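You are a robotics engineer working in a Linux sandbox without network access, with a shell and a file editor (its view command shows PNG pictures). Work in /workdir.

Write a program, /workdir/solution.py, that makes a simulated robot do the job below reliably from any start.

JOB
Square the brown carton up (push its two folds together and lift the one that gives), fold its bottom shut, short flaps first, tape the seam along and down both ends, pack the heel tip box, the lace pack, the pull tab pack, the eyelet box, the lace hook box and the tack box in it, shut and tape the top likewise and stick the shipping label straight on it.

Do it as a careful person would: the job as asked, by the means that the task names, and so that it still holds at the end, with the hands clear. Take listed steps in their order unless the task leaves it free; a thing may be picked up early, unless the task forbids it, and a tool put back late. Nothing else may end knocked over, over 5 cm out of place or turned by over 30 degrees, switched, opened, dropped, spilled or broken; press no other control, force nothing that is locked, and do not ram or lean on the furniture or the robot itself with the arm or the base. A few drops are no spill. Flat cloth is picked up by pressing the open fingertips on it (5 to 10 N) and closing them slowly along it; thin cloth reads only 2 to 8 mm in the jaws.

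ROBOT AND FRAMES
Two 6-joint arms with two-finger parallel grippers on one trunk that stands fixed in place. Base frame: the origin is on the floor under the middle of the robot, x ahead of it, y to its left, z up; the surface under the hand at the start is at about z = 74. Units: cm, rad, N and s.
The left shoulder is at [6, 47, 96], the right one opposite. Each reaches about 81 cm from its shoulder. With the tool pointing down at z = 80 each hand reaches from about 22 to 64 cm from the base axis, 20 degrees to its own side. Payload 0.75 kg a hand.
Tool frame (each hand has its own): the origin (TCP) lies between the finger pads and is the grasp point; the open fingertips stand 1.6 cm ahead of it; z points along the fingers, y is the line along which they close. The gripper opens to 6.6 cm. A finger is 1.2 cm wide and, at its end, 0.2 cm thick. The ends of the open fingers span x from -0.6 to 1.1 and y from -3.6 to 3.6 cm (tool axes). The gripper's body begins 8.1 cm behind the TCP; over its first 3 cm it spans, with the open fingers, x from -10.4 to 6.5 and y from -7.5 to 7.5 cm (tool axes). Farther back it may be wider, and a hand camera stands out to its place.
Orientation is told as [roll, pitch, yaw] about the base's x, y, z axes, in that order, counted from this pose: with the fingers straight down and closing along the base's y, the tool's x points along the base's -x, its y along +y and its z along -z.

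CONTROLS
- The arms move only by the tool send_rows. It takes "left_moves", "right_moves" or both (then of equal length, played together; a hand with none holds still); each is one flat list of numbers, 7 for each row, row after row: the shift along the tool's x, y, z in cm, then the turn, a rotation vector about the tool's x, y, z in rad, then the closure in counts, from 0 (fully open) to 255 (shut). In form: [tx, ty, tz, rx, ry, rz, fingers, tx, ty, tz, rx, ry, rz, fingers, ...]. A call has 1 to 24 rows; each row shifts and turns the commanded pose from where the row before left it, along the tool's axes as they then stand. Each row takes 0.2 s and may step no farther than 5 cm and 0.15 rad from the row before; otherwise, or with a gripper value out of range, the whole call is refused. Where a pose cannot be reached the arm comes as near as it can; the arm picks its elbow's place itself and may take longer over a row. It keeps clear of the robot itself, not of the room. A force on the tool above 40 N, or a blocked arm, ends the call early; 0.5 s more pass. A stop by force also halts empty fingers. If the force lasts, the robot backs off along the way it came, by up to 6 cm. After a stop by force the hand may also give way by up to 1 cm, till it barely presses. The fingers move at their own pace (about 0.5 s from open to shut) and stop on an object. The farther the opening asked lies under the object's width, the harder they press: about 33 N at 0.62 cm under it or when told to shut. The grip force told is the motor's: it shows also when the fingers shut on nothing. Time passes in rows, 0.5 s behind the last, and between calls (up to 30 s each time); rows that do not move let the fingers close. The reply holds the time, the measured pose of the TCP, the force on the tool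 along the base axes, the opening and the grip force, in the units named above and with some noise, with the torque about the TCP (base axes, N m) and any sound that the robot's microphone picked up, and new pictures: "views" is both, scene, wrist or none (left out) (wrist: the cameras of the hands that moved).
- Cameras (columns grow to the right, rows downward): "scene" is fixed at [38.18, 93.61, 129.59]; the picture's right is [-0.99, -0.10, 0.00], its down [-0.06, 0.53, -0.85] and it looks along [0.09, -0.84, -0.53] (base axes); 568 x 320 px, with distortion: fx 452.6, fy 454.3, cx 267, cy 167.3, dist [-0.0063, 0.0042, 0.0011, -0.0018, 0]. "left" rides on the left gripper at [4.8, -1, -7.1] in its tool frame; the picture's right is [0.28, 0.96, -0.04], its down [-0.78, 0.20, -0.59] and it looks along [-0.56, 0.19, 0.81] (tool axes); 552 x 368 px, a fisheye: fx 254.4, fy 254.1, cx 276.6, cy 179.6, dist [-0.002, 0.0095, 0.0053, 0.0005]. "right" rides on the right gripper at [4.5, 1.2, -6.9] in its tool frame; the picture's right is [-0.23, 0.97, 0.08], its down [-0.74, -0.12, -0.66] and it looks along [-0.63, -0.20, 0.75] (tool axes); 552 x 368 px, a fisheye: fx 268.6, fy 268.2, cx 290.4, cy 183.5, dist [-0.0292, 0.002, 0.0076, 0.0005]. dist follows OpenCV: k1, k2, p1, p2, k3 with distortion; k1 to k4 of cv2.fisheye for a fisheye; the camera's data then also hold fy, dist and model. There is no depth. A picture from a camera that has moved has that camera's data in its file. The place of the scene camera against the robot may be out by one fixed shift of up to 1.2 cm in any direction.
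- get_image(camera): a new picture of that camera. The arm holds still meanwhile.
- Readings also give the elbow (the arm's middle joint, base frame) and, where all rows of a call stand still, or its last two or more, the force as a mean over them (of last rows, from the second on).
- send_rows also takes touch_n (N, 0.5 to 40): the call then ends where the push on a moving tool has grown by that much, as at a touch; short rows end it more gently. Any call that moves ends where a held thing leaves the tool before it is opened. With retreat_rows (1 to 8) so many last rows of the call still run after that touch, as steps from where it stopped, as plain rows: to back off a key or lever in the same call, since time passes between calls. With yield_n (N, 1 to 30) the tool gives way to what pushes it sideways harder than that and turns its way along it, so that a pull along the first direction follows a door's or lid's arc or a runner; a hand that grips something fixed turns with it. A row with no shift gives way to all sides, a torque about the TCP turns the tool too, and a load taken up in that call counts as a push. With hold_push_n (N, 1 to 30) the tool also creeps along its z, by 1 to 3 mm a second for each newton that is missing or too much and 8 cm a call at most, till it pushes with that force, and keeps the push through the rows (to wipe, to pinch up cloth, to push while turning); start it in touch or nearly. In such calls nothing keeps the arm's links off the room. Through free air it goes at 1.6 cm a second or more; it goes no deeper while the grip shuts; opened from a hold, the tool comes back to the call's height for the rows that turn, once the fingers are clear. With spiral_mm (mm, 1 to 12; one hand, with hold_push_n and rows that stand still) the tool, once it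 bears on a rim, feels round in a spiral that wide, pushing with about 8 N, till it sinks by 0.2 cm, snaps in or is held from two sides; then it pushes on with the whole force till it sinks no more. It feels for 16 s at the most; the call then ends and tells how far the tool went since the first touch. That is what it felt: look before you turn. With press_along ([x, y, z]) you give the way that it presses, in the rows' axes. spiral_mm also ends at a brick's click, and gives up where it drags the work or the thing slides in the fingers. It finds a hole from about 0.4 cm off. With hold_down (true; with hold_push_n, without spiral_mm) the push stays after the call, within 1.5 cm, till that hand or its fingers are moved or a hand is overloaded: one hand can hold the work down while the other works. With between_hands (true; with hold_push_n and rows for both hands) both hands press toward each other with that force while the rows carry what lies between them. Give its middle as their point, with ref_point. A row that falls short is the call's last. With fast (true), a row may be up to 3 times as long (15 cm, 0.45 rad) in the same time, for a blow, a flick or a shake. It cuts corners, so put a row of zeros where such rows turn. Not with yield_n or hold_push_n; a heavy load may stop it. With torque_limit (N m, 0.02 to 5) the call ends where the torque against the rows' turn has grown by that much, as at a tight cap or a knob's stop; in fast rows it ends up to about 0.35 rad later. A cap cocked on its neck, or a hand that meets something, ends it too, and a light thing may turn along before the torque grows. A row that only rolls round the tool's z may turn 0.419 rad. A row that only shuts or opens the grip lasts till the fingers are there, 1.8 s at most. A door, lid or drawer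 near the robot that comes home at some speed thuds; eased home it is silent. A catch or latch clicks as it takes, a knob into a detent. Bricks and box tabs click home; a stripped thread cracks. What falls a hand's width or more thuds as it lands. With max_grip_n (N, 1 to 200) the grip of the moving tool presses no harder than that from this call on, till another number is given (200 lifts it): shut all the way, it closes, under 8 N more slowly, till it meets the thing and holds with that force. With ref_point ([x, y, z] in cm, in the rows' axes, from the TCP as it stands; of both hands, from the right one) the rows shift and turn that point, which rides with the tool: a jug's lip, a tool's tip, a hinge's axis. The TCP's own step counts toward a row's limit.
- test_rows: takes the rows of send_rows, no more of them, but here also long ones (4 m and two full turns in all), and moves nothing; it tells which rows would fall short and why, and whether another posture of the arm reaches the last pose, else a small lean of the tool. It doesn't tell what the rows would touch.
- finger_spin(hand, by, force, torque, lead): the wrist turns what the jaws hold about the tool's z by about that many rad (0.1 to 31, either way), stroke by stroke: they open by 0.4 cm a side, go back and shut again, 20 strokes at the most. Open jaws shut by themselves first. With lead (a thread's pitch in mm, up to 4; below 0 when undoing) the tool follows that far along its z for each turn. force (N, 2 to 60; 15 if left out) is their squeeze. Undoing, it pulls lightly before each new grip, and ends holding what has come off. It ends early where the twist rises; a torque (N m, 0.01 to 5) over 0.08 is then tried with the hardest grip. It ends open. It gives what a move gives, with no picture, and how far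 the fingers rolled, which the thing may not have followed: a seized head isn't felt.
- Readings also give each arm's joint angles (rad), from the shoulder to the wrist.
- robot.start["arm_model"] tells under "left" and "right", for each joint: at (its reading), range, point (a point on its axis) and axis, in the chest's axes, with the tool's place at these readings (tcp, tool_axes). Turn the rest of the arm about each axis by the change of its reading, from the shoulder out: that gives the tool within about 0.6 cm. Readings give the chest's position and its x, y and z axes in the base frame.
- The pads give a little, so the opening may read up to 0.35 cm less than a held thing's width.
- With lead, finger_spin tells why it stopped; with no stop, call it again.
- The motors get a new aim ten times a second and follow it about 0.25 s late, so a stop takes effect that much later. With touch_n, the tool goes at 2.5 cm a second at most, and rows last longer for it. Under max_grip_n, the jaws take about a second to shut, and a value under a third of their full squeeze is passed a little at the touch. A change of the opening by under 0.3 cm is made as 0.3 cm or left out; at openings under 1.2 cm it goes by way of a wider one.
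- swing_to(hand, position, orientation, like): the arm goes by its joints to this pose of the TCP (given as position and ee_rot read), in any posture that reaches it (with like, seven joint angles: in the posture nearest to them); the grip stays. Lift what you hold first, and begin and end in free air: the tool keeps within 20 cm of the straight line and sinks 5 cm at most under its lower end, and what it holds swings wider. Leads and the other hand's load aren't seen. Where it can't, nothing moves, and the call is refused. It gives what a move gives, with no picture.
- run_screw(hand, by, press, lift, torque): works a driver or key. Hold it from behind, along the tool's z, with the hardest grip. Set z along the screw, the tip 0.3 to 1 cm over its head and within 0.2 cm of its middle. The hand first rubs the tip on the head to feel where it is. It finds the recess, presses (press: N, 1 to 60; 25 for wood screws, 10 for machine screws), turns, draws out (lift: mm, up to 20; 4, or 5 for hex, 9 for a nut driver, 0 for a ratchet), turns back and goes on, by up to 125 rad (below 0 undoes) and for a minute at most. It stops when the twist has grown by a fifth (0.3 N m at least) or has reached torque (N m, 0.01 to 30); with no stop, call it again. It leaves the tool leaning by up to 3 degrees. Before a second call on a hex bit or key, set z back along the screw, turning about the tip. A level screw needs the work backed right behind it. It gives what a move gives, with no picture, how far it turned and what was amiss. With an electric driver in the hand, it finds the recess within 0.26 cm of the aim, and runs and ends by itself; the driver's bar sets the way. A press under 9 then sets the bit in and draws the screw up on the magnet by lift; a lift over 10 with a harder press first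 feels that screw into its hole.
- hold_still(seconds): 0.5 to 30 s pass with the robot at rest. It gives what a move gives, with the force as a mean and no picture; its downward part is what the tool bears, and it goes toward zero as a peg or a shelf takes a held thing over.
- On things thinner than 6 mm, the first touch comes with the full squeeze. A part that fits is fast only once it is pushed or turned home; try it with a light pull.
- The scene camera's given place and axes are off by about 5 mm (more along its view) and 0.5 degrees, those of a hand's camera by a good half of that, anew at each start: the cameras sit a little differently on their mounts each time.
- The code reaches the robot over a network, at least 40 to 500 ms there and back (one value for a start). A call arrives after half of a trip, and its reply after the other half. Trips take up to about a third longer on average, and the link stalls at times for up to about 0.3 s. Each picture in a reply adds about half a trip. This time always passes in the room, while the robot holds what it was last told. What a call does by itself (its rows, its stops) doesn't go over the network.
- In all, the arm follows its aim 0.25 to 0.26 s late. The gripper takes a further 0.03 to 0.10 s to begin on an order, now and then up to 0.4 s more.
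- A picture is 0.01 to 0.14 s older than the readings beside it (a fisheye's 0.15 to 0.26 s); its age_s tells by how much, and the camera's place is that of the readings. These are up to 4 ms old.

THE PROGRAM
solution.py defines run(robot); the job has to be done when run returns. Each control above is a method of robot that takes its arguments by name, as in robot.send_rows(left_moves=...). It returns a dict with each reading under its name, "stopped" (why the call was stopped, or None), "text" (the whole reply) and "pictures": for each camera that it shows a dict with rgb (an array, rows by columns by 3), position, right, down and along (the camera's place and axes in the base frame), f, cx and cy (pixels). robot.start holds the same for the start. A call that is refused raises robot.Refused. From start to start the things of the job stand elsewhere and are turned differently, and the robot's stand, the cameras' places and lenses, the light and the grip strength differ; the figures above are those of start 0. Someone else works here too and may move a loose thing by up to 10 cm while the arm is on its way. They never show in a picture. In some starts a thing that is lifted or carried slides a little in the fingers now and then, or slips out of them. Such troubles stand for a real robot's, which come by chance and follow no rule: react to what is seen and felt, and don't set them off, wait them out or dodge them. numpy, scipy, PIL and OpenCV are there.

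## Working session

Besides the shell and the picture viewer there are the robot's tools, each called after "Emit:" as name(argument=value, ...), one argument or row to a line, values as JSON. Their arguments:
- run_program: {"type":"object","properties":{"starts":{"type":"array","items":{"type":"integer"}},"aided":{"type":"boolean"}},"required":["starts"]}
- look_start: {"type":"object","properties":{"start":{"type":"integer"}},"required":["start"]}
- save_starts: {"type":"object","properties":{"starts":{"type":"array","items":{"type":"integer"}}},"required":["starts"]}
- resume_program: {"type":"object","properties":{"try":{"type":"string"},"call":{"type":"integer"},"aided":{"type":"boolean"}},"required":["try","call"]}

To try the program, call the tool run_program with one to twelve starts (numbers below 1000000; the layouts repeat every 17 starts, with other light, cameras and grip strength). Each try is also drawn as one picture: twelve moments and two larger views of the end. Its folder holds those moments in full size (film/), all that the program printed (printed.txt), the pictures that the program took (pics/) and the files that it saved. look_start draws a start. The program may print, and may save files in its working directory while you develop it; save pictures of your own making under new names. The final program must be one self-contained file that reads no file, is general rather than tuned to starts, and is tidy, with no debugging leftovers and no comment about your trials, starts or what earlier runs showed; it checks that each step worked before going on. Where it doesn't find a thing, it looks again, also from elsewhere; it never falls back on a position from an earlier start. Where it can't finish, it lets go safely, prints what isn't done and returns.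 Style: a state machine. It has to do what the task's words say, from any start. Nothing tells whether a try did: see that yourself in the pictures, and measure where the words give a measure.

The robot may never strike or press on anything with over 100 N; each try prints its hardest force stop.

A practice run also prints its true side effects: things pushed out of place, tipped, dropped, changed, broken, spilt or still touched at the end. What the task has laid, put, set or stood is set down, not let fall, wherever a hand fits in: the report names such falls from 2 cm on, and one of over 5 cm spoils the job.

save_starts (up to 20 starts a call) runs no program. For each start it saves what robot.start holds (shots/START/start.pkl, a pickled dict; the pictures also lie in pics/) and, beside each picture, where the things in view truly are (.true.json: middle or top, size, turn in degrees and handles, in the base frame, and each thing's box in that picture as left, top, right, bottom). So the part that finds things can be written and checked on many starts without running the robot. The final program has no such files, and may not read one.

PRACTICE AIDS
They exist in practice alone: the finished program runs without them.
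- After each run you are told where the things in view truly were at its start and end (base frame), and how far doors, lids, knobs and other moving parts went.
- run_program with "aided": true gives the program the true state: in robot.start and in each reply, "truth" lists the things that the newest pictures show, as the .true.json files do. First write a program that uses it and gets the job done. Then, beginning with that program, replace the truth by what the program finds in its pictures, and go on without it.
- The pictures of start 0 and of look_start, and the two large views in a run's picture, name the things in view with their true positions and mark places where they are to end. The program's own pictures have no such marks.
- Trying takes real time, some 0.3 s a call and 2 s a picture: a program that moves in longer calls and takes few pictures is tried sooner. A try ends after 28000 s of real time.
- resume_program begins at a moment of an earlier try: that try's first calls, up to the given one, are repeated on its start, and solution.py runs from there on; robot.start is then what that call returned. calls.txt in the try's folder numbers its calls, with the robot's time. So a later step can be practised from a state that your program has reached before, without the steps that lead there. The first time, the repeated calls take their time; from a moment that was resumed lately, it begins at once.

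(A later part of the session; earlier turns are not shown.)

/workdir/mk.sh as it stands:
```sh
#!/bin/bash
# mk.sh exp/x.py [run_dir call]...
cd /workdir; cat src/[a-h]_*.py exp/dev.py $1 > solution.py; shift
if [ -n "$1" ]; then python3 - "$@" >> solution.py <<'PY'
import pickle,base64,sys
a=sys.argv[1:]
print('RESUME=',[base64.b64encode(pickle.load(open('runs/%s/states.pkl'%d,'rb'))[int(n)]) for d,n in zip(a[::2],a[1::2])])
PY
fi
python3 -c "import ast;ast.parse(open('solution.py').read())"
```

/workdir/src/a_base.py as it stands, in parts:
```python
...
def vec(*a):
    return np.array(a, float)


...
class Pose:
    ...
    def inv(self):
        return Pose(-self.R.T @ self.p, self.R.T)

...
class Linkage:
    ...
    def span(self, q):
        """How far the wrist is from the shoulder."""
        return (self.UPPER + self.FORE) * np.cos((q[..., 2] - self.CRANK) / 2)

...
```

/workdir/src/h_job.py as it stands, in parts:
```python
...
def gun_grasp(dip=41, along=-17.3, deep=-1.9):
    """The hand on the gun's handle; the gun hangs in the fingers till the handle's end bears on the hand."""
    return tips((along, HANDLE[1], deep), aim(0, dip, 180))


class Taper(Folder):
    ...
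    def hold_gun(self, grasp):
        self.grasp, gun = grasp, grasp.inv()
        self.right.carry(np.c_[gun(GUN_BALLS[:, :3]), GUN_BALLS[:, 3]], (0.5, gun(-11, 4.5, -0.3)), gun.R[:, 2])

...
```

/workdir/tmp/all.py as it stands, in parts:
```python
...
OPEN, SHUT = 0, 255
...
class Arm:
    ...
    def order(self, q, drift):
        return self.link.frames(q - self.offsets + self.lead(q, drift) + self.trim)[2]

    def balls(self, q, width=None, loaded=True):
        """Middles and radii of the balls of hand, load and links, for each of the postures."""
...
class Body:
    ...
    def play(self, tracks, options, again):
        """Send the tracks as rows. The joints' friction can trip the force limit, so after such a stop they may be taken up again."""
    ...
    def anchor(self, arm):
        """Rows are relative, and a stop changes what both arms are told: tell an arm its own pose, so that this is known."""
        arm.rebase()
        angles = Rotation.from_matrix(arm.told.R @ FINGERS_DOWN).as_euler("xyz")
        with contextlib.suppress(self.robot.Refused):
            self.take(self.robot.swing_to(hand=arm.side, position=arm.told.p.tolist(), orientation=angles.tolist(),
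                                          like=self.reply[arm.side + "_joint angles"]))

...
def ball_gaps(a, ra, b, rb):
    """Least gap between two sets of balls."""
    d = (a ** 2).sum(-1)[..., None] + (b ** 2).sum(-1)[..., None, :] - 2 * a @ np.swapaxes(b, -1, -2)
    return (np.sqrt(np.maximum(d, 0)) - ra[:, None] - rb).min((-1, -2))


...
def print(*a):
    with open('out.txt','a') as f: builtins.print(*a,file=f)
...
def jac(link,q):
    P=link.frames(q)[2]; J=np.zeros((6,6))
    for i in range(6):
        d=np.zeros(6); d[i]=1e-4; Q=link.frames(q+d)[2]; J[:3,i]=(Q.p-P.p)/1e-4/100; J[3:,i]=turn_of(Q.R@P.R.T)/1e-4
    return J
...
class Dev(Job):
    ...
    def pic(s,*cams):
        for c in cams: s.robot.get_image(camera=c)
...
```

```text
truly, at the end (base frame, cm): brown carton middle [48.1, 1.1, 79.8], turned -31.0 degrees; shipping label middle [41.7, -9.3, 85.1], turned -120.0 degrees; red tape gun middle [54.8, -42.2, 77.5], turned -11.0 degrees; spares board middle [55.3, 31.1, 74.9], turned 19.0 degrees; brown carton back wall middle [39.4, -13.9, 79.8], turned to 91.3 degrees (shut 90.0, open 0.0); brown carton back top flap middle [41.6, -10.2, 84.9], turned to 90.2 degrees (shut 90.0, open 0.0); brown carton right top flap middle [50.4, -10.5, 84.5], turned to 90.0 degrees (shut 90.0, open 0.0); brown carton right wall middle [54.1, -12.7, 79.8], turned to 88.7 degrees (shut 90.0, open 0.0); brown carton back bottom flap middle [41.6, -10.2, 74.8], turned to 90.0 degrees (shut 90.0, open 0.0); brown carton left top flap middle [37.1, -2.2, 84.5], turned to 90.0 degrees (shut 90.0, open 0.0)
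truly, parts that move: brown carton left bottom flap turns from 90 (shut) to 0 (open) degrees: 0 at the start, -0.8 to 140.7 on the way, 89.7 at the end; brown carton front bottom flap turns from 90 (shut) to 0 (open) degrees: 0 at the start, -0.9 to 90.3 on the way, 90 at the end; brown carton left wall turns from 90 (shut) to 0 (open) degrees: 2 at the start, 2 to 94.8 on the way, 88.7 at the end; brown carton left top flap turns from 90 (shut) to 0 (open) degrees: 0 at the start, 0 to 126.7 on the way, 90 at the end; brown carton back bottom flap turns from 90 (shut) to 0 (open) degrees: 0 at the start, 0 to 90.3 on the way, 90 at the end; brown carton front top flap turns from 90 (shut) to 0 (open) degrees: 0 at the start, -1.5 to 90.3 on the way, 90.2 at the end; brown carton right bottom flap turns from 90 (shut) to 0 (open) degrees: -0 at the start, -0 to 151.3 on the way, 89.7 at the end; brown carton right wall turns from 90 (shut) to 0 (open) degrees: 2 at the start, 2 to 132.2 on the way, 88.7 at the end

start 349: the program ran to its end; ended at 1293 s after 575 calls; force stops 0; side effects: none; picture: runs/134_start349/film.png
truly, at the start (base frame, cm): brown carton middle [48.7, 4.2, 75.1], turned -114.0 degrees; heel tip box middle [55.4, 37.1, 77.3], turned 87.0 degrees; brown carton inside top [44.6, 6.0, 83.8], turned -114.0 degrees; lace pack middle [63.2, 42.3, 76.7], turned 118.0 degrees; pull tab pack middle [62.8, 28.6, 76.6], turned 56.0 degrees; eyelet box middle [54.2, 25.3, 77.0], turned 92.0 degrees; lace hook box middle [48.9, 31.9, 77.0], turned 143.0 degrees; tack box middle [69.3, 35.2, 76.9], turned -46.0 degrees; shipping label middle [63.6, -45.3, 82.4], turned -127.0 degrees; brown carton back bottom flap middle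 [33.1, -7.4, 76.1], turned to 0.0 degrees (shut 90.0, open 0.0); brown carton right bottom flap middle [32.0, -10.8, 75.4], turned to -0.0 degrees (shut 90.0, open 0.0); brown carton back wall middle [41.6, -11.3, 76.1], turned to 178.0 degrees (shut 90.0, open 0.0); brown carton front bottom flap middle [40.1, 8.1, 75.1], turned to 0.0 degrees (shut 90.0, open 0.0); brown carton left bottom flap middle [41.9, 11.1, 75.8], turned to 0.0 degrees (shut 90.0, open 0.0); brown carton left wall middle [50.1, 7.4, 75.8], turned to 2.0 degrees (shut 90.0, open 0.0); brown carton back top flap middle [50.2, -15.2, 76.1], turned to 0.0 degrees (shut 90.0, open 0.0)
truly, at the end (base frame, cm): brown carton middle [44.3, -0.6, 80.1], turned -28.0 degrees; shipping label middle [38.7, -11.6, 85.4], turned -118.0 degrees; red tape gun middle [38.9, -36.6, 77.8], turned 24.0 degrees; brown carton back wall middle [36.4, -16.1, 80.1], turned to 90.8 degrees (shut 90.0, open 0.0); brown carton back top flap middle [38.4, -12.2, 85.2], turned to 90.2 degrees (shut 90.0, open 0.0); spares board middle [58.5, 34.3, 75.2], turned -56.0 degrees; brown carton right top flap middle [47.3, -12.0, 84.8], turned to 90.0 degrees (shut 90.0, open 0.0); label feeder middle [65.6, -46.9, 78.7], turned -127.0 degrees; brown carton right wall middle [51.1, -14.0, 80.1], turned to 89.2 degrees (shut 90.0, open 0.0); brown carton back bottom flap middle [38.4, -12.2, 75.1], turned to 90.0 degrees (shut 90.0, open 0.0); brown carton left top flap middle [33.4, -4.6, 84.8], turned to 90.0 degrees (shut 90.0, open 0.0); brown carton front top flap middle [42.3, -4.4, 85.2], turned to 90.2 degrees (shut 90.0, open 0.0)
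truly, parts that move: brown carton back bottom flap turns from 90 (shut) to 0 (open) degrees: 0 at the start, 0 to 90.3 on the way, 90 at the end; brown carton right bottom flap turns from 90 (shut) to 0 (open) degrees: -0 at the start, -0 to 142.7 on the way, 89.7 at the end; brown carton back wall turns from 90 (shut) to 0 (open) degrees: 178 at the start, 47.2 to 178 on the way, 90.8 at the end; brown carton front bottom flap turns from 90 (shut) to 0 (open) degrees: 0 at the start, -0.3 to 90.3 on the way, 90 at the end; brown carton left bottom flap turns from 90 (shut) to 0 (open) degrees: 0 at the start, -1.2 to 141.6 on the way, 89.7 at the end; brown carton left wall turns from 90 (shut) to 0 (open) degrees: 2 at the start, 2 to 132.8 on the way, 89.2 at the end; brown carton back top flap turns from 90 (shut) to 0 (open) degrees: 0 at the start, -1.9 to 90.5 on the way, 90.2 at the end; brown carton right top flap turns from 90 (shut) to 0 (open) degrees: -0 at the start, -0 to 117.1 on the way, 90 at the end
pack: stopped in row 4 (left hand): the held thing left the tool; the commanded pose is now the measured one

start 350: the program ran to its end; ended at 1424 s after 555 calls; force stops 0; side effects: none; picture: runs/134_start350/film.png
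truly, at the start (base frame, cm): brown carton middle [43.0, -0.9, 74.6], turned -78.0 degrees; heel tip box middle [44.1, 29.1, 76.8], turned -49.0 degrees; brown carton inside top [38.7, -1.8, 83.2], turned -78.0 degrees; lace pack middle [33.4, 27.9, 76.2], turned -41.0 degrees; pull tab pack middle [42.2, 20.2, 76.0], turned -22.0 degrees; eyelet box middle [33.3, 20.7, 76.5], turned -24.0 degrees; lace hook box middle [32.5, 36.3, 76.5], turned -107.0 degrees; tack box middle [43.2, 37.4, 76.4], turned 39.0 degrees; shipping label middle [76.2, -33.3, 81.9], turned -100.0 degrees; brown carton front bottom flap middle [33.8, -2.9, 74.6], turned to 0.0 degrees (shut 90.0, open 0.0); brown carton back bottom flap middle [37.4, -19.5, 75.5], turned to 0.0 degrees (shut 90.0, open 0.0); brown carton left bottom flap middle [33.5, 0.7, 75.2], turned to 0.0 degrees (shut 90.0, open 0.0); brown carton back wall middle [46.6, -17.5, 75.5], turned to 178.0 degrees (shut 90.0, open 0.0); brown carton left wall middle [42.3, 2.5, 75.2], turned to 2.0 degrees (shut 90.0, open 0.0); brown carton right bottom flap middle [38.5, -22.8, 74.9], turned to -0.0 degrees (shut 90.0, open 0.0); spares board middle [38.4, 28.5, 74.7], turned -174.0 degrees
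truly, at the end (base frame, cm): brown carton middle [49.3, 0.8, 79.6], turned -35.0 degrees; shipping label middle [42.4, -9.6, 84.9], turned -125.0 degrees; spares board middle [38.4, 28.5, 74.7], turned -174.0 degrees; red tape gun middle [53.7, -37.8, 77.3], turned 57.0 degrees; brown carton back wall middle [39.8, -13.8, 79.6], turned to 91.8 degrees (shut 90.0, open 0.0); brown carton back top flap middle [42.3, -10.2, 84.7], turned to 90.2 degrees (shut 90.0, open 0.0); brown carton right top flap middle [51.0, -11.1, 84.3], turned to 90.0 degrees (shut 90.0, open 0.0); brown carton right wall middle [54.6, -13.5, 79.6], turned to 88.2 degrees (shut 90.0, open 0.0); brown carton back bottom flap middle [42.3, -10.2, 74.6], turned to 90.0 degrees (shut 90.0, open 0.0); brown carton left top flap middle [38.1, -1.9, 84.3], turned to 90.0 degrees (shut 90.0, open 0.0); brown carton front top flap middle [46.8, -2.8, 84.7], turned to 90.3 degrees (shut 90.0, open 0.0)
truly, parts that move: brown carton front bottom flap turns from 90 (shut) to 0 (open) degrees: 0 at the start, -1.1 to 90.3 on the way, 90 at the end; brown carton back bottom flap turns from 90 (shut) to 0 (open) degrees: 0 at the start, 0 to 90.3 on the way, 90 at the end; brown carton left bottom flap turns from 90 (shut) to 0 (open) degrees: 0 at the start, -0.4 to 143.5 on the way, 89.7 at the end; brown carton back wall turns from 90 (shut) to 0 (open) degrees: 178 at the start, 47.7 to 178 on the way, 91.8 at the end; brown carton left wall turns from 90 (shut) to 0 (open) degrees: 2 at the start, 2 to 97.7 on the way, 88.2 at the end; brown carton right bottom flap turns from 90 (shut) to 0 (open) degrees: -0 at the start, -0.3 to 144.1 on the way, 89.7 at the end; brown carton right wall turns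 from 90 (shut) to 0 (open) degrees: 2 at the start, 2 to 132.3 on the way, 88.2 at the end; brown carton back top flap turns from 90 (shut) to 0 (open) degrees: 0 at the start, 0 to 90.3 on the way, 90.2 at the end

start 351: the program ran to its end; ended at 1617 s after 700 calls; force stops 0; side effects: none; picture: runs/134_start351/film.png
truly, at the start (base frame, cm): brown carton middle [37.2, 7.3, 73.2], turned -60.0 degrees; heel tip box middle [36.0, 38.8, 75.3], turned -174.0 degrees; brown carton inside top [33.3, 5.0, 81.9], turned -60.0 degrees; lace pack middle [46.0, 40.8, 75.0], turned 178.0 degrees; pull tab pack middle [37.1, 47.8, 74.8], turned -163.0 degrees; eyelet box middle [46.6, 50.5, 75.1], turned -10.0 degrees; lace hook box middle [47.6, 33.8, 75.1], turned 79.0 degrees; tack box middle [37.7, 31.2, 75.0], turned -37.0 degrees; shipping label middle [73.4, -31.1, 80.6], turned -56.0 degrees; brown carton left bottom flap middle [27.6, 5.8, 73.9], turned to 0.0 degrees (shut 90.0, open 0.0); brown carton front bottom flap middle [29.1, 2.5, 73.2], turned to 0.0 degrees (shut 90.0, open 0.0); spares board middle [42.2, 40.8, 73.3], turned 8.0 degrees; brown carton left wall middle [35.4, 10.3, 73.9], turned to 2.0 degrees (shut 90.0, open 0.0); brown carton back bottom flap middle [37.7, -12.1, 74.2], turned to 0.0 degrees (shut 90.0, open 0.0); brown carton back wall middle [45.8, -7.4, 74.2], turned to 178.0 degrees (shut 90.0, open 0.0); brown carton left top flap middle [43.2, 14.8, 73.9], turned to 0.0 degrees (shut 90.0, open 0.0)
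truly, at the end (base frame, cm): brown carton middle [44.8, -0.5, 78.3], turned -25.0 degrees; shipping label middle [40.0, -12.2, 83.6], turned -116.0 degrees; spares board middle [42.2, 40.7, 73.3], turned 8.0 degrees; red tape gun middle [51.7, -36.0, 76.0], turned 39.0 degrees; brown carton back top flap middle [39.9, -12.6, 83.4], turned to 90.1 degrees (shut 90.0, open 0.0); brown carton back wall middle [38.1, -16.5, 78.3], turned to 91.9 degrees (shut 90.0, open 0.0); brown carton right top flap middle [48.6, -11.9, 83.0], turned to 90.0 degrees (shut 90.0, open 0.0); brown carton right wall middle [52.5, -13.6, 78.3], turned to 88.1 degrees (shut 90.0, open 0.0); brown carton left top flap middle [34.4, -5.1, 83.0], turned to 90.0 degrees (shut 90.0, open 0.0); brown carton back bottom flap middle [39.9, -12.6, 73.2], turned to 90.0 degrees (shut 90.0, open 0.0); brown carton front top flap middle [43.0, -4.4, 83.4], turned to 90.2 degrees (shut 90.0, open 0.0)
truly, parts that move: brown carton left bottom flap turns from 90 (shut) to 0 (open) degrees: 0 at the start, -0.8 to 142.3 on the way, 89.7 at the end; brown carton front bottom flap turns from 90 (shut) to 0 (open) degrees: 0 at the start, -1.2 to 90.3 on the way, 90 at the end; brown carton left wall turns from 90 (shut) to 0 (open) degrees: 2 at the start, 2 to 133.6 on the way, 88.1 at the end; brown carton back bottom flap turns from 90 (shut) to 0 (open) degrees: 0 at the start, 0 to 90.3 on the way, 90 at the end; brown carton back wall turns from 90 (shut) to 0 (open) degrees: 178 at the start, 46.4 to 178 on the way, 91.9 at the end; brown carton left top flap turns from 90 (shut) to 0 (open) degrees: 0 at the start, 0 to 119.2 on the way, 90 at the end; brown carton right bottom flap turns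 from 90 (shut) to 0 (open) degrees: -0 at the start, -0 to 144 on the way, 89.7 at the end; brown carton front top flap turns from 90 (shut) to 0 (open) degrees: 0 at the start, -0.7 to 90.3 on the way, 90.2 at the end
tape: the tape does not run along the seam and down both ends
tape: the tape does not run along the seam and down both ends

start 352: the program ran to its end; ended at 1257 s after 532 calls; force stops 0; side effects: none; picture: runs/134_start352/film.png
truly, at the start (base frame, cm): brown carton middle [47.1, 0.9, 74.8], turned -94.0 degrees; heel tip box middle [43.1, 27.5, 76.9], turned -12.0 degrees; brown carton inside top [42.6, 1.2, 83.5], turned -94.0 degrees; lace pack middle [34.2, 27.8, 76.4], turned 69.0 degrees; pull tab pack middle [42.8, 36.8, 76.2], turned -8.0 degrees; eyelet box middle [50.9, 26.2, 76.7], turned -104.0 degrees; lace hook box middle [32.5, 39.4, 76.7], turned 96.0 degrees; tack box middle [51.8, 37.4, 76.6], turned -81.0 degrees; shipping label middle [68.3, -42.4, 82.1], turned -87.0 degrees; brown carton front bottom flap middle [37.7, 1.5, 74.8], turned to 0.0 degrees (shut 90.0, open 0.0); brown carton left bottom flap middle [38.3, 5.0, 75.5], turned to 0.0 degrees (shut 90.0, open 0.0); brown carton back bottom flap middle [36.7, -15.5, 75.8], turned to 0.0 degrees (shut 90.0, open 0.0); spares board middle [42.8, 33.2, 74.9], turned 93.0 degrees; brown carton left wall middle [47.3, 4.4, 75.5], turned to 2.0 degrees (shut 90.0, open 0.0); brown carton back wall middle [46.0, -16.1, 75.8], turned to 178.0 degrees (shut 90.0, open 0.0); brown carton left top flap middle [56.3, 3.9, 75.5], turned to 0.0 degrees (shut 90.0, open 0.0)
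truly, at the end (base frame, cm): brown carton middle [43.3, -6.7, 79.9], turned -17.0 degrees; shipping label middle [40.1, -18.8, 85.1], turned -107.0 degrees; red tape gun middle [46.1, -43.5, 77.5], turned 41.0 degrees; brown carton back top flap middle [40.0, -19.3, 84.9], turned to 90.2 degrees (shut 90.0, open 0.0); brown carton back wall middle [38.7, -23.4, 79.9], turned to 91.5 degrees (shut 90.0, open 0.0); spares board middle [42.7, 33.2, 74.9], turned 93.0 degrees; brown carton right top flap middle [48.5, -17.4, 84.5], turned to 90.0 degrees (shut 90.0, open 0.0); brown carton left top flap middle [33.5, -12.7, 84.5], turned to 90.0 degrees (shut 90.0, open 0.0); brown carton front top flap middle [42.1, -10.8, 84.9], turned to 90.2 degrees (shut 90.0, open 0.0); brown carton left wall middle [29.3, -11.6, 79.9], turned to 88.5 degrees (shut 90.0, open 0.0); label feeder middle [70.9, -42.3, 78.4], turned -87.0 degrees
truly, parts that move: brown carton front bottom flap turns from 90 (shut) to 0 (open) degrees: 0 at the start, -0.7 to 90.3 on the way, 90 at the end; brown carton left bottom flap turns from 90 (shut) to 0 (open) degrees: 0 at the start, -0.5 to 141.8 on the way, 89.7 at the end; brown carton back bottom flap turns from 90 (shut) to 0 (open) degrees: 0 at the start, 0 to 90.3 on the way, 90 at the end; brown carton left wall turns from 90 (shut) to 0 (open) degrees: 2 at the start, 2 to 132.3 on the way, 88.5 at the end; brown carton back wall turns from 90 (shut) to 0 (open) degrees: 178 at the start, 47.7 to 178 on the way, 91.5 at the end; brown carton left top flap turns from 90 (shut) to 0 (open) degrees: 0 at the start, 0 to 115.7 on the way, 90 at the end; brown carton right bottom flap turns from 90 (shut) to 0 (open) degrees: -0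 at the start, -0.9 to 142.3 on the way, 89.7 at the end; brown carton right wall turns from 90 (shut) to 0 (open) degrees: 2 at the start, 2 to 90.2 on the way, 88.5 at the end

start 353: the program ran to its end; ended at 1460 s after 582 calls; force stops 0; side effects: none; picture: runs/134_start353/film.png
truly, at the start (base frame, cm): heel tip box middle [63.5, 26.7, 76.2], turned 121.0 degrees; brown carton inside top [40.7, -6.2, 82.7], turned -83.0 degrees; lace pack middle [54.1, 24.4, 75.7], turned -168.0 degrees; pull tab pack middle [66.5, 17.9, 75.5], turned 22.0 degrees; eyelet box middle [53.6, 32.2, 75.9], turned -72.0 degrees; lace hook box middle [63.0, 35.4, 75.9], turned -180.0 degrees; tack box middle [57.0, 17.9, 75.8], turned 57.0 degrees; shipping label middle [70.2, -44.2, 81.3], turned -103.0 degrees; brown carton left bottom flap middle [35.7, -3.3, 74.7], turned to 0.0 degrees (shut 90.0, open 0.0); brown carton front bottom flap middle [35.8, -6.8, 74.0], turned to 0.0 degrees (shut 90.0, open 0.0); brown carton back bottom flap middle [38.0, -23.6, 75.0], turned to 0.0 degrees (shut 90.0, open 0.0); brown carton left wall middle [44.6, -2.1, 74.7], turned to 2.0 degrees (shut 90.0, open 0.0); brown carton back wall middle [47.3, -22.4, 75.0], turned to 178.0 degrees (shut 90.0, open 0.0); brown carton right bottom flap middle [38.8, -27.1, 74.3], turned to -0.0 degrees (shut 90.0, open 0.0); brown carton right wall middle [47.7, -25.9, 74.3], turned to 2.0 degrees (shut 90.0, open 0.0); brown carton left top flap middle [53.6, -0.9, 74.7], turned to 0.0 degrees (shut 90.0, open 0.0)
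truly, at the end (base frame, cm): brown carton middle [43.4, -6.2, 79.1], turned -10.0 degrees; shipping label middle [41.5, -18.5, 84.3], turned -101.0 degrees; red tape gun middle [45.0, -45.2, 76.7], turned -12.0 degrees; brown carton back top flap middle [41.7, -19.2, 84.1], turned to 90.2 degrees (shut 90.0, open 0.0); brown carton back wall middle [40.9, -23.4, 79.1], turned to 92.0 degrees (shut 90.0, open 0.0); brown carton left top flap middle [34.4, -13.3, 83.7], turned to 90.0 degrees (shut 90.0, open 0.0); brown carton right top flap middle [49.9, -16.3, 83.7], turned to 90.0 degrees (shut 90.0, open 0.0); brown carton front top flap middle [42.6, -10.5, 84.1], turned to 90.2 degrees (shut 90.0, open 0.0); brown carton back bottom flap middle [41.7, -19.2, 74.0], turned to 90.0 degrees (shut 90.0, open 0.0); brown carton left wall middle [30.2, -12.7, 79.1], turned to 88.0 degrees (shut 90.0, open 0.0); brown carton right wall middle [54.2, -17.0, 79.1], turned to 88.0 degrees (shut 90.0, open 0.0); spares board middle [59.0, 25.9, 74.1], turned -164.0 degrees
truly, parts that move: brown carton left bottom flap turns from 90 (shut) to 0 (open) degrees: 0 at the start, -0.2 to 143.4 on the way, 89.7 at the end; brown carton front bottom flap turns from 90 (shut) to 0 (open) degrees: 0 at the start, -1.8 to 90.3 on the way, 90 at the end; brown carton back bottom flap turns from 90 (shut) to 0 (open) degrees: 0 at the start, 0 to 90.3 on the way, 90 at the end; brown carton left wall turns from 90 (shut) to 0 (open) degrees: 2 at the start, 2 to 94.9 on the way, 88 at the end; brown carton back wall turns from 90 (shut) to 0 (open) degrees: 178 at the start, 46.8 to 178 on the way, 92 at the end; brown carton right bottom flap turns from 90 (shut) to 0 (open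) degrees: -0 at the start, -0 to 142.5 on the way, 89.7 at the end; brown carton right wall turns from 90 (shut) to 0 (open) degrees: 2 at the start, 2 to 133.2 on the way, 88 at the end; brown carton left top flap turns from 90 (shut) to 0 (open) degrees: 0 at the start, 0 to 117 on the way, 90 at the end
pack: stopped in row 3 (left hand): the held thing left the tool; the commanded pose is now the measured one
```

View /workdir/runs/134_start346/film.png

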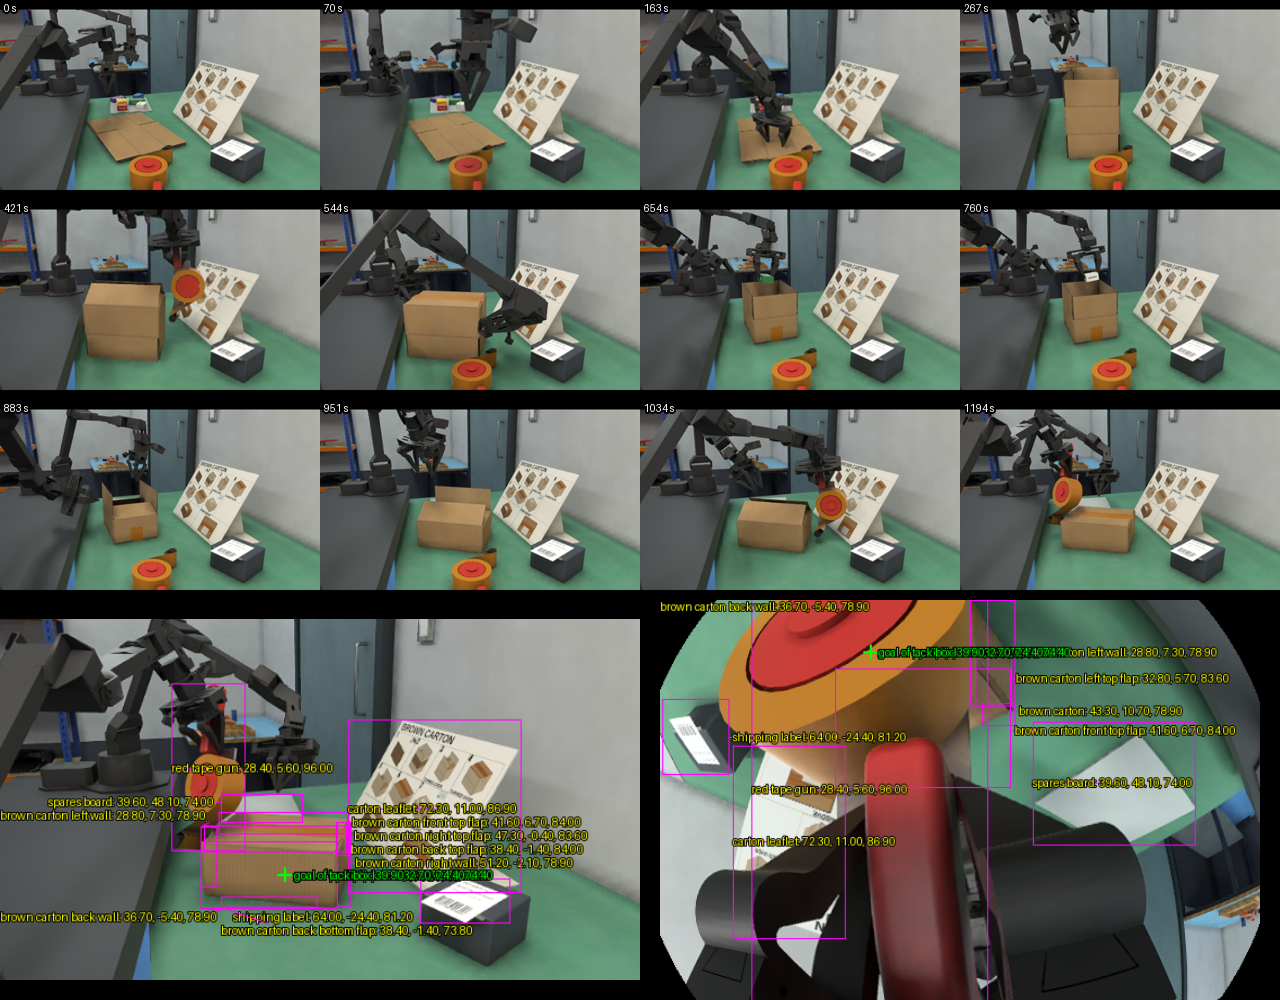

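```bash
cd /workdir; sed -n 385,470p runs/134_start346/calls.txt | awk '{printf "%s:%.1f%s ", $1, $2-p, ($4=="send_rows"?"":"("substr($4,1,5)")"); p=$2}'; echo; ls runs/134_start346/pics | grep png | sed 's/.png//; s/_left/l/; s/_right/r/; s/_scene/s/' | sort -n | tail -14 | tr '\n' ' '; sed -n 1,115p src/c_motion.py
```

```text
385:989.4(get_i) 386:0.5(get_i) 387:0.4(get_i) 388:5.1 389:0.3(get_i) 390:2.2 391:0.3(get_i) 392:2.2 393:1.1 394:2.7 395:4.6 396:1.4 397:3.6 398:2.1 399:0.3(get_i) 400:3.4 401:0.2(get_i) 402:4.8 403:4.2 404:5.0 405:0.3(get_i) 406:3.0 407:1.0 408:1.0 409:1.0 410:1.6 411:1.0 412:2.0 413:2.0 414:2.8 415:1.8 416:2.2 417:2.0 418:2.0 419:1.4 420:4.9 421:1.9 422:1.0 423:1.0 424:1.1 425:1.0 426:2.4 427:2.6 428:2.8 429:4.9 430:4.8 431:1.6 432:1.8 433:2.0 434:2.6 435:2.0 436:2.5 437:1.0(swing) 438:1.0(swing) 439:1.3 440:1.0(swing) 441:1.1(swing) 442:1.2 443:1.0(swing) 444:1.1(swing) 445:2.3 446:1.1(swing) 447:1.0(swing) 448:1.4 449:1.0(swing) 450:1.0(swing) 451:1.4 452:1.0(swing) 453:1.0(swing) 454:1.5 455:1.0(swing) 456:1.0(swing) 457:1.3 458:1.0(swing) 459:1.0(swing) 460:1.3 461:1.0(swing) 462:1.0(swing) 463:2.9 464:1.1(swing) 465:1.0(swing) 466:1.8 467:1.6 468:1.0(swing) 469:1.0(swing) 470:1.2 
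398s 402s 410l 411r 412s 415s 421l 422r 423s 425r 427r 435l 437l 441s 

# ---- Moving the arms ----

TIP = 1.6
OPEN, SHUT = 0, 255


def tips(point, R, x=0.0, y=0.0):
    """Tool pose that puts the fingertips, or a spot beside them, at this point."""
    return Pose(np.asarray(point, float) - R @ (x, y, TIP), R)


def gap(width):
    """Closure that gives this opening."""
    return float(np.clip(255 * (1 - width / 6.6), 0, 255))


class Setback(Exception):
    """A step did not go as it should."""


class Arm:
    """One arm: where it truly is, where it is meant to be, and what it has been told."""
    FRICTION = vec(2.7, 10.0, 4.5, 3.2, 5.0, 3.8) / 1000
    BINDING = vec(0, 1.5, 0.7, 0, 0, 0) / 1000
    SAG = vec(0, 3.25, 1.7, 13, 8, 8) / 1000
    LINK_RADII = (4.2, 4.0, 3.5, 3.5, 3.0, 3.0, 4.5, 4.5, 3.5, 3.5)

    def __init__(self, side, start):
        self.side = side
        self.link = Linkage(side, np.add(start["chest position"], start["arm_model"][side]["point"][1]))
        self.offsets = np.zeros(6)
        self.grip = OPEN
        self.barred = []
        self.carry()
        self.read(start)
        self.rebase()

    def carry(self, balls=np.zeros((0, 4)), mass=(0, (0, 0, 0)), up=None):
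        """Note what the hand holds: its shape, its mass and middle, and the side of it that has to stay up."""
        self.load, self.mass, self.load_up = balls, mass, up

    def read(self, reply):
        self.reading = joints_read(reply, self.side)
        self.force = np.array(reply[self.side + "_contact_force"], float)
        self.width = reply[self.side + "_width"]

    @property
    def q(self):
        return self.reading + self.offsets

    @property
    def pose(self):
        return self.link.frames(self.q)[2]

    @property
    def goal(self):
        return self.link.frames(self.goal_q)[2]

    def rebase(self):
        self.goal_q = self.q
        self.drift, self.trim = np.zeros(6), np.zeros(6)
        self.told = self.order(self.q, self.drift)

    def lead(self, q, drift):
        """How far the soft joints have to be asked beyond q to come to rest there."""
        weight = self.link.weight(q, self.mass)
        return (self.FRICTION + self.BINDING * np.abs(weight)) * drift - self.SAG * weight

    def order(self, q, drift):
        return self.link.frames(q - self.offsets + self.lead(q, drift) + self.trim)[2]

    def balls(self, q, width=None, loaded=True):
        """Middles and radii of the balls of hand, load and links, for each of the postures."""
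        elbow, wrist, R = self.link.sweep(np.asarray(q))
        own = np.vstack([hand_balls(self.side, self.width if width is None else width), self.load[:None if loaded else 0], (-0.7, 0, -16, 3.8)])
        hand = wrist[..., None, :] + (own[:, :3] + (0, 0, Linkage.HAND)) @ np.swapaxes(R, -1, -2)
        links = [wrist + (elbow - wrist) * s for s in np.linspace(0, 1, 7)]
        links += [elbow + (self.link.shoulder - elbow) * s for s in (0.2, 0.4, 0.6)]
        return np.concatenate([hand, np.stack(links, -2)], -2), np.r_[own[:, 3], self.LINK_RADII]

    def leg(self, q0, target, n):
        """Joint angles of n steps to a pose (in a straight line) or to a posture."""
        if isinstance(target, Pose):
            start, steps = self.link.frames(q0)[2], [q0]
            for i in range(n):
                steps.append(self.link.nearest(start.toward(target, (i + 1) / n), steps[-1]))
            return steps[1:]
        return [q0 + (target - q0) * (i + 1) / n for i in range(n)]

    def leg_rows(self, q0, target, pace):
        steps = [q0] + self.leg(q0, target, 8)
        poses = [self.link.frames(q)[2] for q in steps]
        length = sum(norm(b.p - a.p) for a, b in zip(poses, poses[1:]))
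        angle = sum(norm(turn_of(a.R.T @ b.R)) for a, b in zip(poses, poses[1:]))
        joints = np.abs(np.diff(steps, axis=0)).sum(0).max()
        return max(1, math.ceil(max(length / pace, angle / min(0.125, 0.05 + 0.04 * pace), joints / 0.25) - 1e-3))


class Body:
    """Both arms and the calls that move them."""
    OUT_OF_REACH = "a pose is out of reach"

    def __init__(self, robot):
        self.robot = robot
        self.arms = {side: Arm(side, robot.start) for side in SIDES}
        self.left, self.right = self.arms["left"], self.arms["right"]
        self.reply, self.heard, self.halt = robot.start, "", None

    def take(self, reply):
        self.reply = reply
        for arm in self.arms.values():
            arm.read(reply)
```

```bash
cd /workdir && cat > exp/rc3.py <<'E'
def main(d):
    r=d.reply; print(r['text'][:1500])
    for k,a in d.arms.items():
        J=jac(a.link,a.q); print(k,a.q,a.link.span(a.q),a.pose,a.force,np.linalg.svd(J)[1]); print(np.linalg.inv(J.T)[:3]*vec(.25,2.2,1.9,.05,.15,0))
    print('gap',ball_gaps(*d.left.balls(d.left.q),*d.right.balls(d.right.q)))
    d.pic('scene','left','right')
E
./mk.sh exp/rc3.py; sed -n '/^class Linkage/,/^class /p' src/b_model.py src/a_base.py | head -120
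```

```text
class Linkage:
    """Joint angles of one arm for tool poses, and the other way round."""
    UPPER, FORE, HAND, CRANK = 30.58, 30.0, 19.97, 0.196
    LOW = vec(-3.054, -1.815, 0.035, -3.054, -1.833, -3.054)
    HIGH = vec(3.054, 1.222, 3.107, 3.054, 2.199, 3.054)

    def __init__(self, side, shoulder):
        self.sign = 1.0 if side == "right" else -1.0
        self.shoulder = np.array(shoulder, float)

    def span(self, q):
        """How far the wrist is from the shoulder."""
        return (self.UPPER + self.FORE) * np.cos((q[..., 2] - self.CRANK) / 2)

    def solve(self, p, R):
        """Both postures (wrist bent one way or the other) for each of the poses."""
        w = p - self.HAND * R[..., 2] - self.shoulder
        d = np.clip(np.linalg.norm(w, axis=-1), 1, self.UPPER + self.FORE - 1e-6)
        az = np.arctan2(w[..., 1], w[..., 0])
        line = np.arctan2(np.hypot(w[..., 0], w[..., 1]), w[..., 2])
        upper = line - np.arccos((self.UPPER ** 2 + d * d - self.FORE ** 2) / (2 * self.UPPER * d))
        fore = line + np.arccos((self.FORE ** 2 + d * d - self.UPPER ** 2) / (2 * self.FORE * d))
        m = np.swapaxes(spins(az, 2) @ spins(fore, 1), -1, -2) @ R
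        bend = np.arccos(np.clip(m[..., 2, 2], -1, 1))
        roll, spin = np.arctan2(m[..., 1, 2], m[..., 0, 2]), np.arctan2(m[..., 2, 1], -m[..., 2, 0])
        s, lift = self.sign, upper - self.CRANK
        return np.array([np.stack([s * az, lift, fore - lift, s * wrap(roll + flip), way * bend, s * wrap(spin + flip)], -1)
                         for way, flip in ((1, 0), (-1, math.pi))])

    def sweep(self, q):
        """Elbow, wrist and tool axes for each of the postures."""
        s = self.sign
        a = spins(s * q[..., 0], 2)
        elbow = self.shoulder + (a @ spins(q[..., 1] + self.CRANK, 1))[..., 2] * self.UPPER
        f = a @ spins(q[..., 1] + q[..., 2], 1)
        return elbow, elbow + f[..., 2] * self.FORE, f @ spins(s * q[..., 3], 2) @ spins(q[..., 4], 1) @ spins(s * q[..., 5], 2)

    def postures(self, pose):
        return self.solve(pose.p, pose.R)

    def frames(self, q):
        elbow, wrist, R = self.sweep(q)
        return elbow, wrist, Pose(wrist + R[:, 2] * self.HAND, R)

    def nearest(self, pose, q):
        """The posture for this pose that follows on from q."""
        return min(q + wrap(self.postures(pose) - q), key=lambda c: np.abs(c - q).sum())

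    def slack(self, q):
        """How far the nearest joint is from its stop; the stretched elbow counts as one."""
        return np.minimum(np.minimum(q - self.LOW, self.HIGH - q).min(-1), (q[..., 2] - self.CRANK - 0.25) / 2)

    def weight(self, q, carried=(0, (0, 0, 0))):
        """Torque of the arm's own weight, and of a mass at a place in the hand, about each joint, N m."""
        s = self.sign
        elbow, wrist, tool = self.frames(q)
        a = rz(s * q[0])
        f = a @ ry(q[1] + q[2])
        axis = np.array([s * UP, a[:, 1], a[:, 1], s * f[:, 2], (f @ rz(s * q[3]))[:, 1], s * tool.R[:, 2]])
        pivot = np.array([self.shoulder, self.shoulder, elbow, wrist, wrist, wrist])
        torque = np.zeros(6)
        for last, mass, p in ((1, 0.8, self.shoulder + (elbow - self.shoulder) * 0.68), (2, 0.5, elbow + (wrist - elbow) * 0.35),
                              (3, 0.41, elbow + (wrist - elbow) * 0.84), (4, 0.115, tool(0, 0, -15.3)), (5, 0.59, tool(-2.4, 0, -9.5)),
                              (5, carried[0], tool(carried[1]))):
            arm = p - pivot[:last + 1]
            torque[:last + 1] += 0.0981 * mass * (axis[:last + 1, 1] * arm[:, 0] - axis[:last + 1, 0] * arm[:, 1])
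        return torque


def joints_read(reply, side):
    return np.delete(np.array(reply[side + "_joint angles"], float), 2)
```

Emit:
resume_program(
  try="134_start346",
  call=436,
  aided=true,
)

```text
start 346: the program ran to its end; ended at 1101 s after 3 calls; force stops 1, the hardest at 40 N; side effects: order carton front top is still touched; order gun is still touched; picture: runs/135_start346/film.png
truly, at the start (base frame, cm): brown carton middle [34.5, 18.2, 73.8], turned -72.0 degrees; heel tip box middle [35.0, 46.7, 75.9], turned -81.0 degrees; brown carton inside top [30.3, 16.8, 82.5], turned -72.0 degrees; lace pack middle [43.7, 47.9, 75.6], turned -6.0 degrees; pull tab pack middle [33.4, 55.6, 75.4], turned -150.0 degrees; eyelet box middle [45.6, 57.7, 75.6], turned 49.0 degrees; lace hook box middle [45.4, 40.2, 75.6], turned 60.0 degrees; tack box middle [35.0, 39.5, 75.6], turned -3.0 degrees; shipping label middle [64.0, -24.4, 81.2], turned -61.0 degrees; brown carton back bottom flap middle [30.7, -0.9, 74.8], turned to 0.0 degrees (shut 90.0, open 0.0); brown carton right bottom flap middle [32.2, -4.1, 74.1], turned to -0.0 degrees (shut 90.0, open 0.0); brown carton back wall middle [39.7, 2.0, 74.8], turned to 178.0 degrees (shut 90.0, open 0.0); brown carton front bottom flap middle [25.6, 15.3, 73.8], turned to 0.0 degrees (shut 90.0, open 0.0); brown carton right wall middle [40.7, -1.4, 74.1], turned to 2.0 degrees (shut 90.0, open 0.0); brown carton left bottom flap middle [24.9, 18.8, 74.5], turned to 0.0 degrees (shut 90.0, open 0.0); spares board middle [39.6, 48.1, 74.0], turned -1.0 degrees
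truly, at the end (base frame, cm): brown carton middle [42.5, 11.4, 78.9], turned -24.0 degrees; shipping label middle [64.0, -24.4, 81.2], turned -61.0 degrees; brown carton front top flap middle [40.7, 7.4, 83.9], turned to 90.3 degrees (shut 90.0, open 0.0); red tape gun middle [19.2, 13.6, 92.0], turned -26.0 degrees; brown carton left top flap middle [31.8, 6.7, 83.6], turned to 90.0 degrees (shut 90.0, open 0.0); brown carton right top flap middle [46.1, 0.1, 83.6], turned to 90.0 degrees (shut 90.0, open 0.0); brown carton back top flap middle [37.2, -0.6, 83.9], turned to 90.2 degrees (shut 90.0, open 0.0); brown carton left wall middle [27.9, 8.4, 78.9], turned to 89.4 degrees (shut 90.0, open 0.0); brown carton left bottom flap middle [31.8, 6.7, 74.2], turned to 89.7 degrees (shut 90.0, open 0.0); brown carton right wall middle [50.1, -1.6, 78.9], turned to 89.4 degrees (shut 90.0, open 0.0); brown carton back bottom flap middle [37.2, -0.6, 73.8], turned to 90.0 degrees (shut 90.0, open 0.0); brown carton back wall middle [35.4, -4.5, 78.9], turned to 90.6 degrees (shut 90.0, open 0.0); carton leaflet middle [72.3, 11.0, 86.9], turned -83.0 degrees; spares board middle [39.6, 48.1, 74.0], turned -1.0 degrees; label feeder middle [66.3, -23.1, 77.4], turned -61.0 degrees
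truly, parts that move: brown carton back bottom flap turns from 90 (shut) to 0 (open) degrees: 0 at the start, 0 to 90.3 on the way, 90 at the end; brown carton right bottom flap turns from 90 (shut) to 0 (open) degrees: -0 at the start, -0.2 to 141.9 on the way, 89.7 at the end; brown carton back wall turns from 90 (shut) to 0 (open) degrees: 178 at the start, 47.9 to 178 on the way, 90.6 at the end; brown carton front bottom flap turns from 90 (shut) to 0 (open) degrees: 0 at the start, -0.8 to 90.3 on the way, 90 at the end; brown carton right wall turns from 90 (shut) to 0 (open) degrees: 2 at the start, 2 to 132.1 on the way, 89.4 at the end; brown carton left bottom flap turns from 90 (shut) to 0 (open) degrees: 0 at the start, -0.2 to 141.2 on the way, 89.7 at the end; brown carton left top flap turns from 90 (shut) to 0 (open) degrees: 0 at the start, 0 to 121.6 on the way, 90 at the end; brown carton left wall turns from 90 (shut) to 0 (open) degrees: 2 at the start, 2 to 96.5 on the way, 89.4 at the end
```

```bash
cd /workdir && cat runs/135_start346/out.txt | cut -c1-300
```

```text
   TXT 0 stopped in row 9 (right hand): the force on the tool passed its limit at 40 N
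t: 1099.8
left_position: [41.25, 10.78, 85.17]
left_ee_rot: [-0.061, 0.696, 1.037]
left_contact_force: [-4.0, 2.1, 2.3]
left_ft_torque: [-0.01, -0.35, 0.17]
left_width: 0.0
left_grip_force: 24.3
left_joint angles: [0.543, 0.627, 0.0, 1.52, 0.815, 1.079, 1.168]
left_elbow: [25.2, 35.4, 116.81]
right_position: [15.16, 16.75, 93.02]
right_ee_rot: [-1.093, -0.339, 1.806]
right_contact_force: [2.6, -13.9, -3.5]
right_ft_torque: [0.2, 0.06, 0.19]
right_width: 2.26
right_grip_force: 32.5
right_joint angles: [1.7, 0.953, 0.0, 0.848, -1.169, 1.225, 0.471]
right_elbow: [2.4, -19.3, 108.5]
right joints allow a turn about the tool's z of: [2.443, -3.491]
chest position: [0.0, 0.0, 96.0]
chest axes: [[1.0, 0.0, 0.0001], [0.0, 1.0, 0.0], [-0.0001, 0.0, 1.0]]
stops so far: 1, the hardest at 40 N
stopped in row 9 (right hand): the force on the tool passed its limit at 40 N (the readings are from after the stop); the commanded pose is now the measured one
left [0.54 0.63 1.52 0.81 1.08 1.17] 47.78334848042189 [41.25 10.76 85.19] z[-0.27 -0.58 -0.76] x[-0.39 -0.66  0.64] [-4.   2.1  2.3] [1.79 1.56 0.94 0.33 0.3  0.14]
[[-0.27  5.33 -8.7  -0.05  0.32  0.  ]
 [-0.45 -3.21  5.25  0.    0.03 -0.  ]
 [ 0.   -4.04 -0.95 -0.05  0.24  0.  ]]
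right [ 1.7   0.95  0.85 -1.17  1.23  0.47] 57.38930857884816 [15.16 16.73 92.98] z[ 0.83  0.36 -0.44] x[ 0.22 -0.92 -0.33] [  2.6 -13.9  -3.5] [1.81 1.53 1.05 0.38 0.35 0.08]
[[ -0.43  -1.49   2.51  -0.02  -0.27  -0.  ]
 [ -0.06  11.45 -19.33   0.08   0.26  -0.  ]
 [ -0.    -2.71  -1.94   0.04   0.13  -0.  ]]
gap 17.754391633535043
END #3 t1100 real5
```

```bash
cd /workdir && cat > exp/rc3.py <<'E'
def main(d):
    a=d.right
    for b in d.arms.values(): d.anchor(b)
    d.hold_gun(gun_grasp()); d.anchor(a); a.grip=SHUT; d.left.grip=SHUT
    def mv(tag,dq,n):
        tr=[(a.goal_q,a.drift,a.grip,a.told)]; q0=a.goal_q
        for i in range(n):
            q=q0+vec(0,*dq,0,0,0)*(i+1)/n; dr=np.clip(tr[-1][1]+(q-tr[-1][0])/.003,-1,1); tr.append((q,dr,a.grip,a.order(q,dr)))
        ok=d.play({a:tr},{},0); print(tag,dq,n,ok,a.q[1:3],'%.1f'%a.link.span(a.q),a.force)
    mv('up',(-.1,-.01),6)
    mv('slow in',(-.02,.04),20)
    mv('slow out',(.02,-.04),20)
    mv('mid in',(-.04,.08),8)
    mv('mid out',(.04,-.08),8)
    mv('fast in',(-.08,.16),4)
    mv('fast out',(.08,-.16),4)
    mv('slow out',(.06,-.12),24)
    mv('slow in',(-.02,.04),20)
    mv('q2',(-.06,0),4)
    mv('q3',(0,.12),4)
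    mv('q2',(-.06,-.01),4)
    mv('q3',(.01,.12),4)
E
./mk.sh exp/rc3.py; grep -n "def rate" -A26 src/d_plan.py
```

```text
36:    def rate(self, ways, bias=0.0, margin=2.0):
37-        """Cost of each way (equally long lists of poses) in its better posture, and the joint angles along it."""
38-        link = self.arm.link
39-        q = link.solve(np.array([[a.p for a in way] for way in ways]), np.array([[a.R for a in way] for way in ways]))
40-        q = np.unwrap(q, axis=2)
41-        slack = link.slack(q - self.arm.offsets).min(-1)
42-        bend = np.abs(q[..., 4]).min(-1)
43-        jump = np.abs(np.diff(q[..., 3], axis=2, prepend=q[..., :1, 3])).max(-1)
44-        cost = bias + 30 * np.maximum(0.25 - slack, 0) ** 2 + 15 * np.maximum(0.5 - bend, 0) ** 2
45-        cost = cost + 0.03 * np.abs(q[:, :, 0] - self.arm.goal_q).sum(-1) + 0.1 * (q[:, :, 0, 4] < 0)
46-        cost += (np.maximum(link.span(q).max(-1) + 4 * self.arm.mass[0] - 54.5, 0) / 2.4) ** 2
47-        cost += sum(8 * (np.abs(q - barred).max(-1).min(-1) < 0.15) for barred in self.arm.barred)
48-        cost[(slack < 0.03) | (bend < 0.17) | (jump > 1.3)] = np.inf
49-        usable = np.isfinite(cost)
50-        if usable.any():
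51-            free = self.clearance(q[usable]).min(-1)
52-            cost[usable] += 4 * (np.maximum(margin - free, 0) / margin) ** 2 + 20 * np.maximum(-free, 0)
53-        best, each = cost.argmin(0), np.arange(len(ways))
54-        return cost[best, each], q[best, each]
55-
56-    def route(self, start, end, margin=2.0):
57-        """Postures that lead from start to end through free air."""
58-        ends = self.clearance(np.array([start, end]))
59-        span = lambda a, b: np.linalg.norm((a - b) * self.LEVER, axis=-1)
60-
61-        def reached(a, b):
62-            line = np.linspace(a, b, int(span(a, b) / 1.2) + 2)
```

Emit:
resume_program(
  try="134_start346",
  call=436,
)

```text
start 346: the program ran to its end; ended at 1147 s after 28 calls; force stops 6, the hardest at 40 N; side effects: order gun is still touched; picture: runs/136_start346/film.png
truly, at the start (base frame, cm): brown carton middle [34.5, 18.2, 73.8], turned -72.0 degrees; heel tip box middle [35.0, 46.7, 75.9], turned -81.0 degrees; brown carton inside top [30.3, 16.8, 82.5], turned -72.0 degrees; lace pack middle [43.7, 47.9, 75.6], turned -6.0 degrees; pull tab pack middle [33.4, 55.6, 75.4], turned -150.0 degrees; eyelet box middle [45.6, 57.7, 75.6], turned 49.0 degrees; lace hook box middle [45.4, 40.2, 75.6], turned 60.0 degrees; tack box middle [35.0, 39.5, 75.6], turned -3.0 degrees; shipping label middle [64.0, -24.4, 81.2], turned -61.0 degrees; brown carton back bottom flap middle [30.7, -0.9, 74.8], turned to 0.0 degrees (shut 90.0, open 0.0); brown carton right bottom flap middle [32.2, -4.1, 74.1], turned to -0.0 degrees (shut 90.0, open 0.0); brown carton back wall middle [39.7, 2.0, 74.8], turned to 178.0 degrees (shut 90.0, open 0.0); brown carton front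 bottom flap middle [25.6, 15.3, 73.8], turned to 0.0 degrees (shut 90.0, open 0.0); brown carton right wall middle [40.7, -1.4, 74.1], turned to 2.0 degrees (shut 90.0, open 0.0); brown carton left bottom flap middle [24.9, 18.8, 74.5], turned to 0.0 degrees (shut 90.0, open 0.0); spares board middle [39.6, 48.1, 74.0], turned -1.0 degrees
truly, at the end (base frame, cm): brown carton middle [44.0, 10.5, 78.9], turned -25.0 degrees; shipping label middle [64.0, -24.4, 81.2], turned -61.0 degrees; brown carton front top flap middle [42.2, 6.6, 83.9], turned to 90.2 degrees (shut 90.0, open 0.0); red tape gun middle [19.6, 13.3, 86.3], turned -27.0 degrees; brown carton left top flap middle [33.3, 6.0, 83.6], turned to 90.0 degrees (shut 90.0, open 0.0); brown carton back top flap middle [38.6, -1.4, 83.9], turned to 90.2 degrees (shut 90.0, open 0.0); brown carton right top flap middle [47.5, -0.8, 83.6], turned to 90.0 degrees (shut 90.0, open 0.0); brown carton left wall middle [29.4, 7.8, 78.9], turned to 89.4 degrees (shut 90.0, open 0.0); brown carton back bottom flap middle [38.6, -1.4, 73.8], turned to 90.0 degrees (shut 90.0, open 0.0); brown carton right wall middle [51.4, -2.6, 78.9], turned to 89.4 degrees (shut 90.0, open 0.0); brown carton back wall middle [36.8, -5.3, 78.9], turned to 90.6 degrees (shut 90.0, open 0.0); carton leaflet middle [72.3, 11.0, 86.9], turned -83.0 degrees; spares board middle [39.6, 48.1, 74.0], turned -1.0 degrees; label feeder middle [66.3, -23.1, 77.4], turned -61.0 degrees
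truly, parts that move: brown carton back bottom flap turns from 90 (shut) to 0 (open) degrees: 0 at the start, 0 to 90 on the way, 90 at the end; brown carton right bottom flap turns from 90 (shut) to 0 (open) degrees: -0 at the start, -0 to -0 on the way, -0 at the end; brown carton back wall turns from 90 (shut) to 0 (open) degrees: 178 at the start, 90.6 to 178 on the way, 90.6 at the end; brown carton front bottom flap turns from 90 (shut) to 0 (open) degrees: 0 at the start, 0 to 0 on the way, 0 at the end; brown carton right wall turns from 90 (shut) to 0 (open) degrees: 2 at the start, 2 to 89.4 on the way, 89.4 at the end; brown carton left bottom flap turns from 90 (shut) to 0 (open) degrees: 0 at the start, 0 to 0 on the way, 0 at the end; brown carton front top flap turns from 90 (shut) to 0 (open) degrees: 90.3 at the start, 90.2 to 90.3 on the way, 90.2 at the end; brown carton left top flap turns from 90 (shut) to 0 (open) degrees: 90 at the start, 90 to 90 on the way, 90 at the end
```

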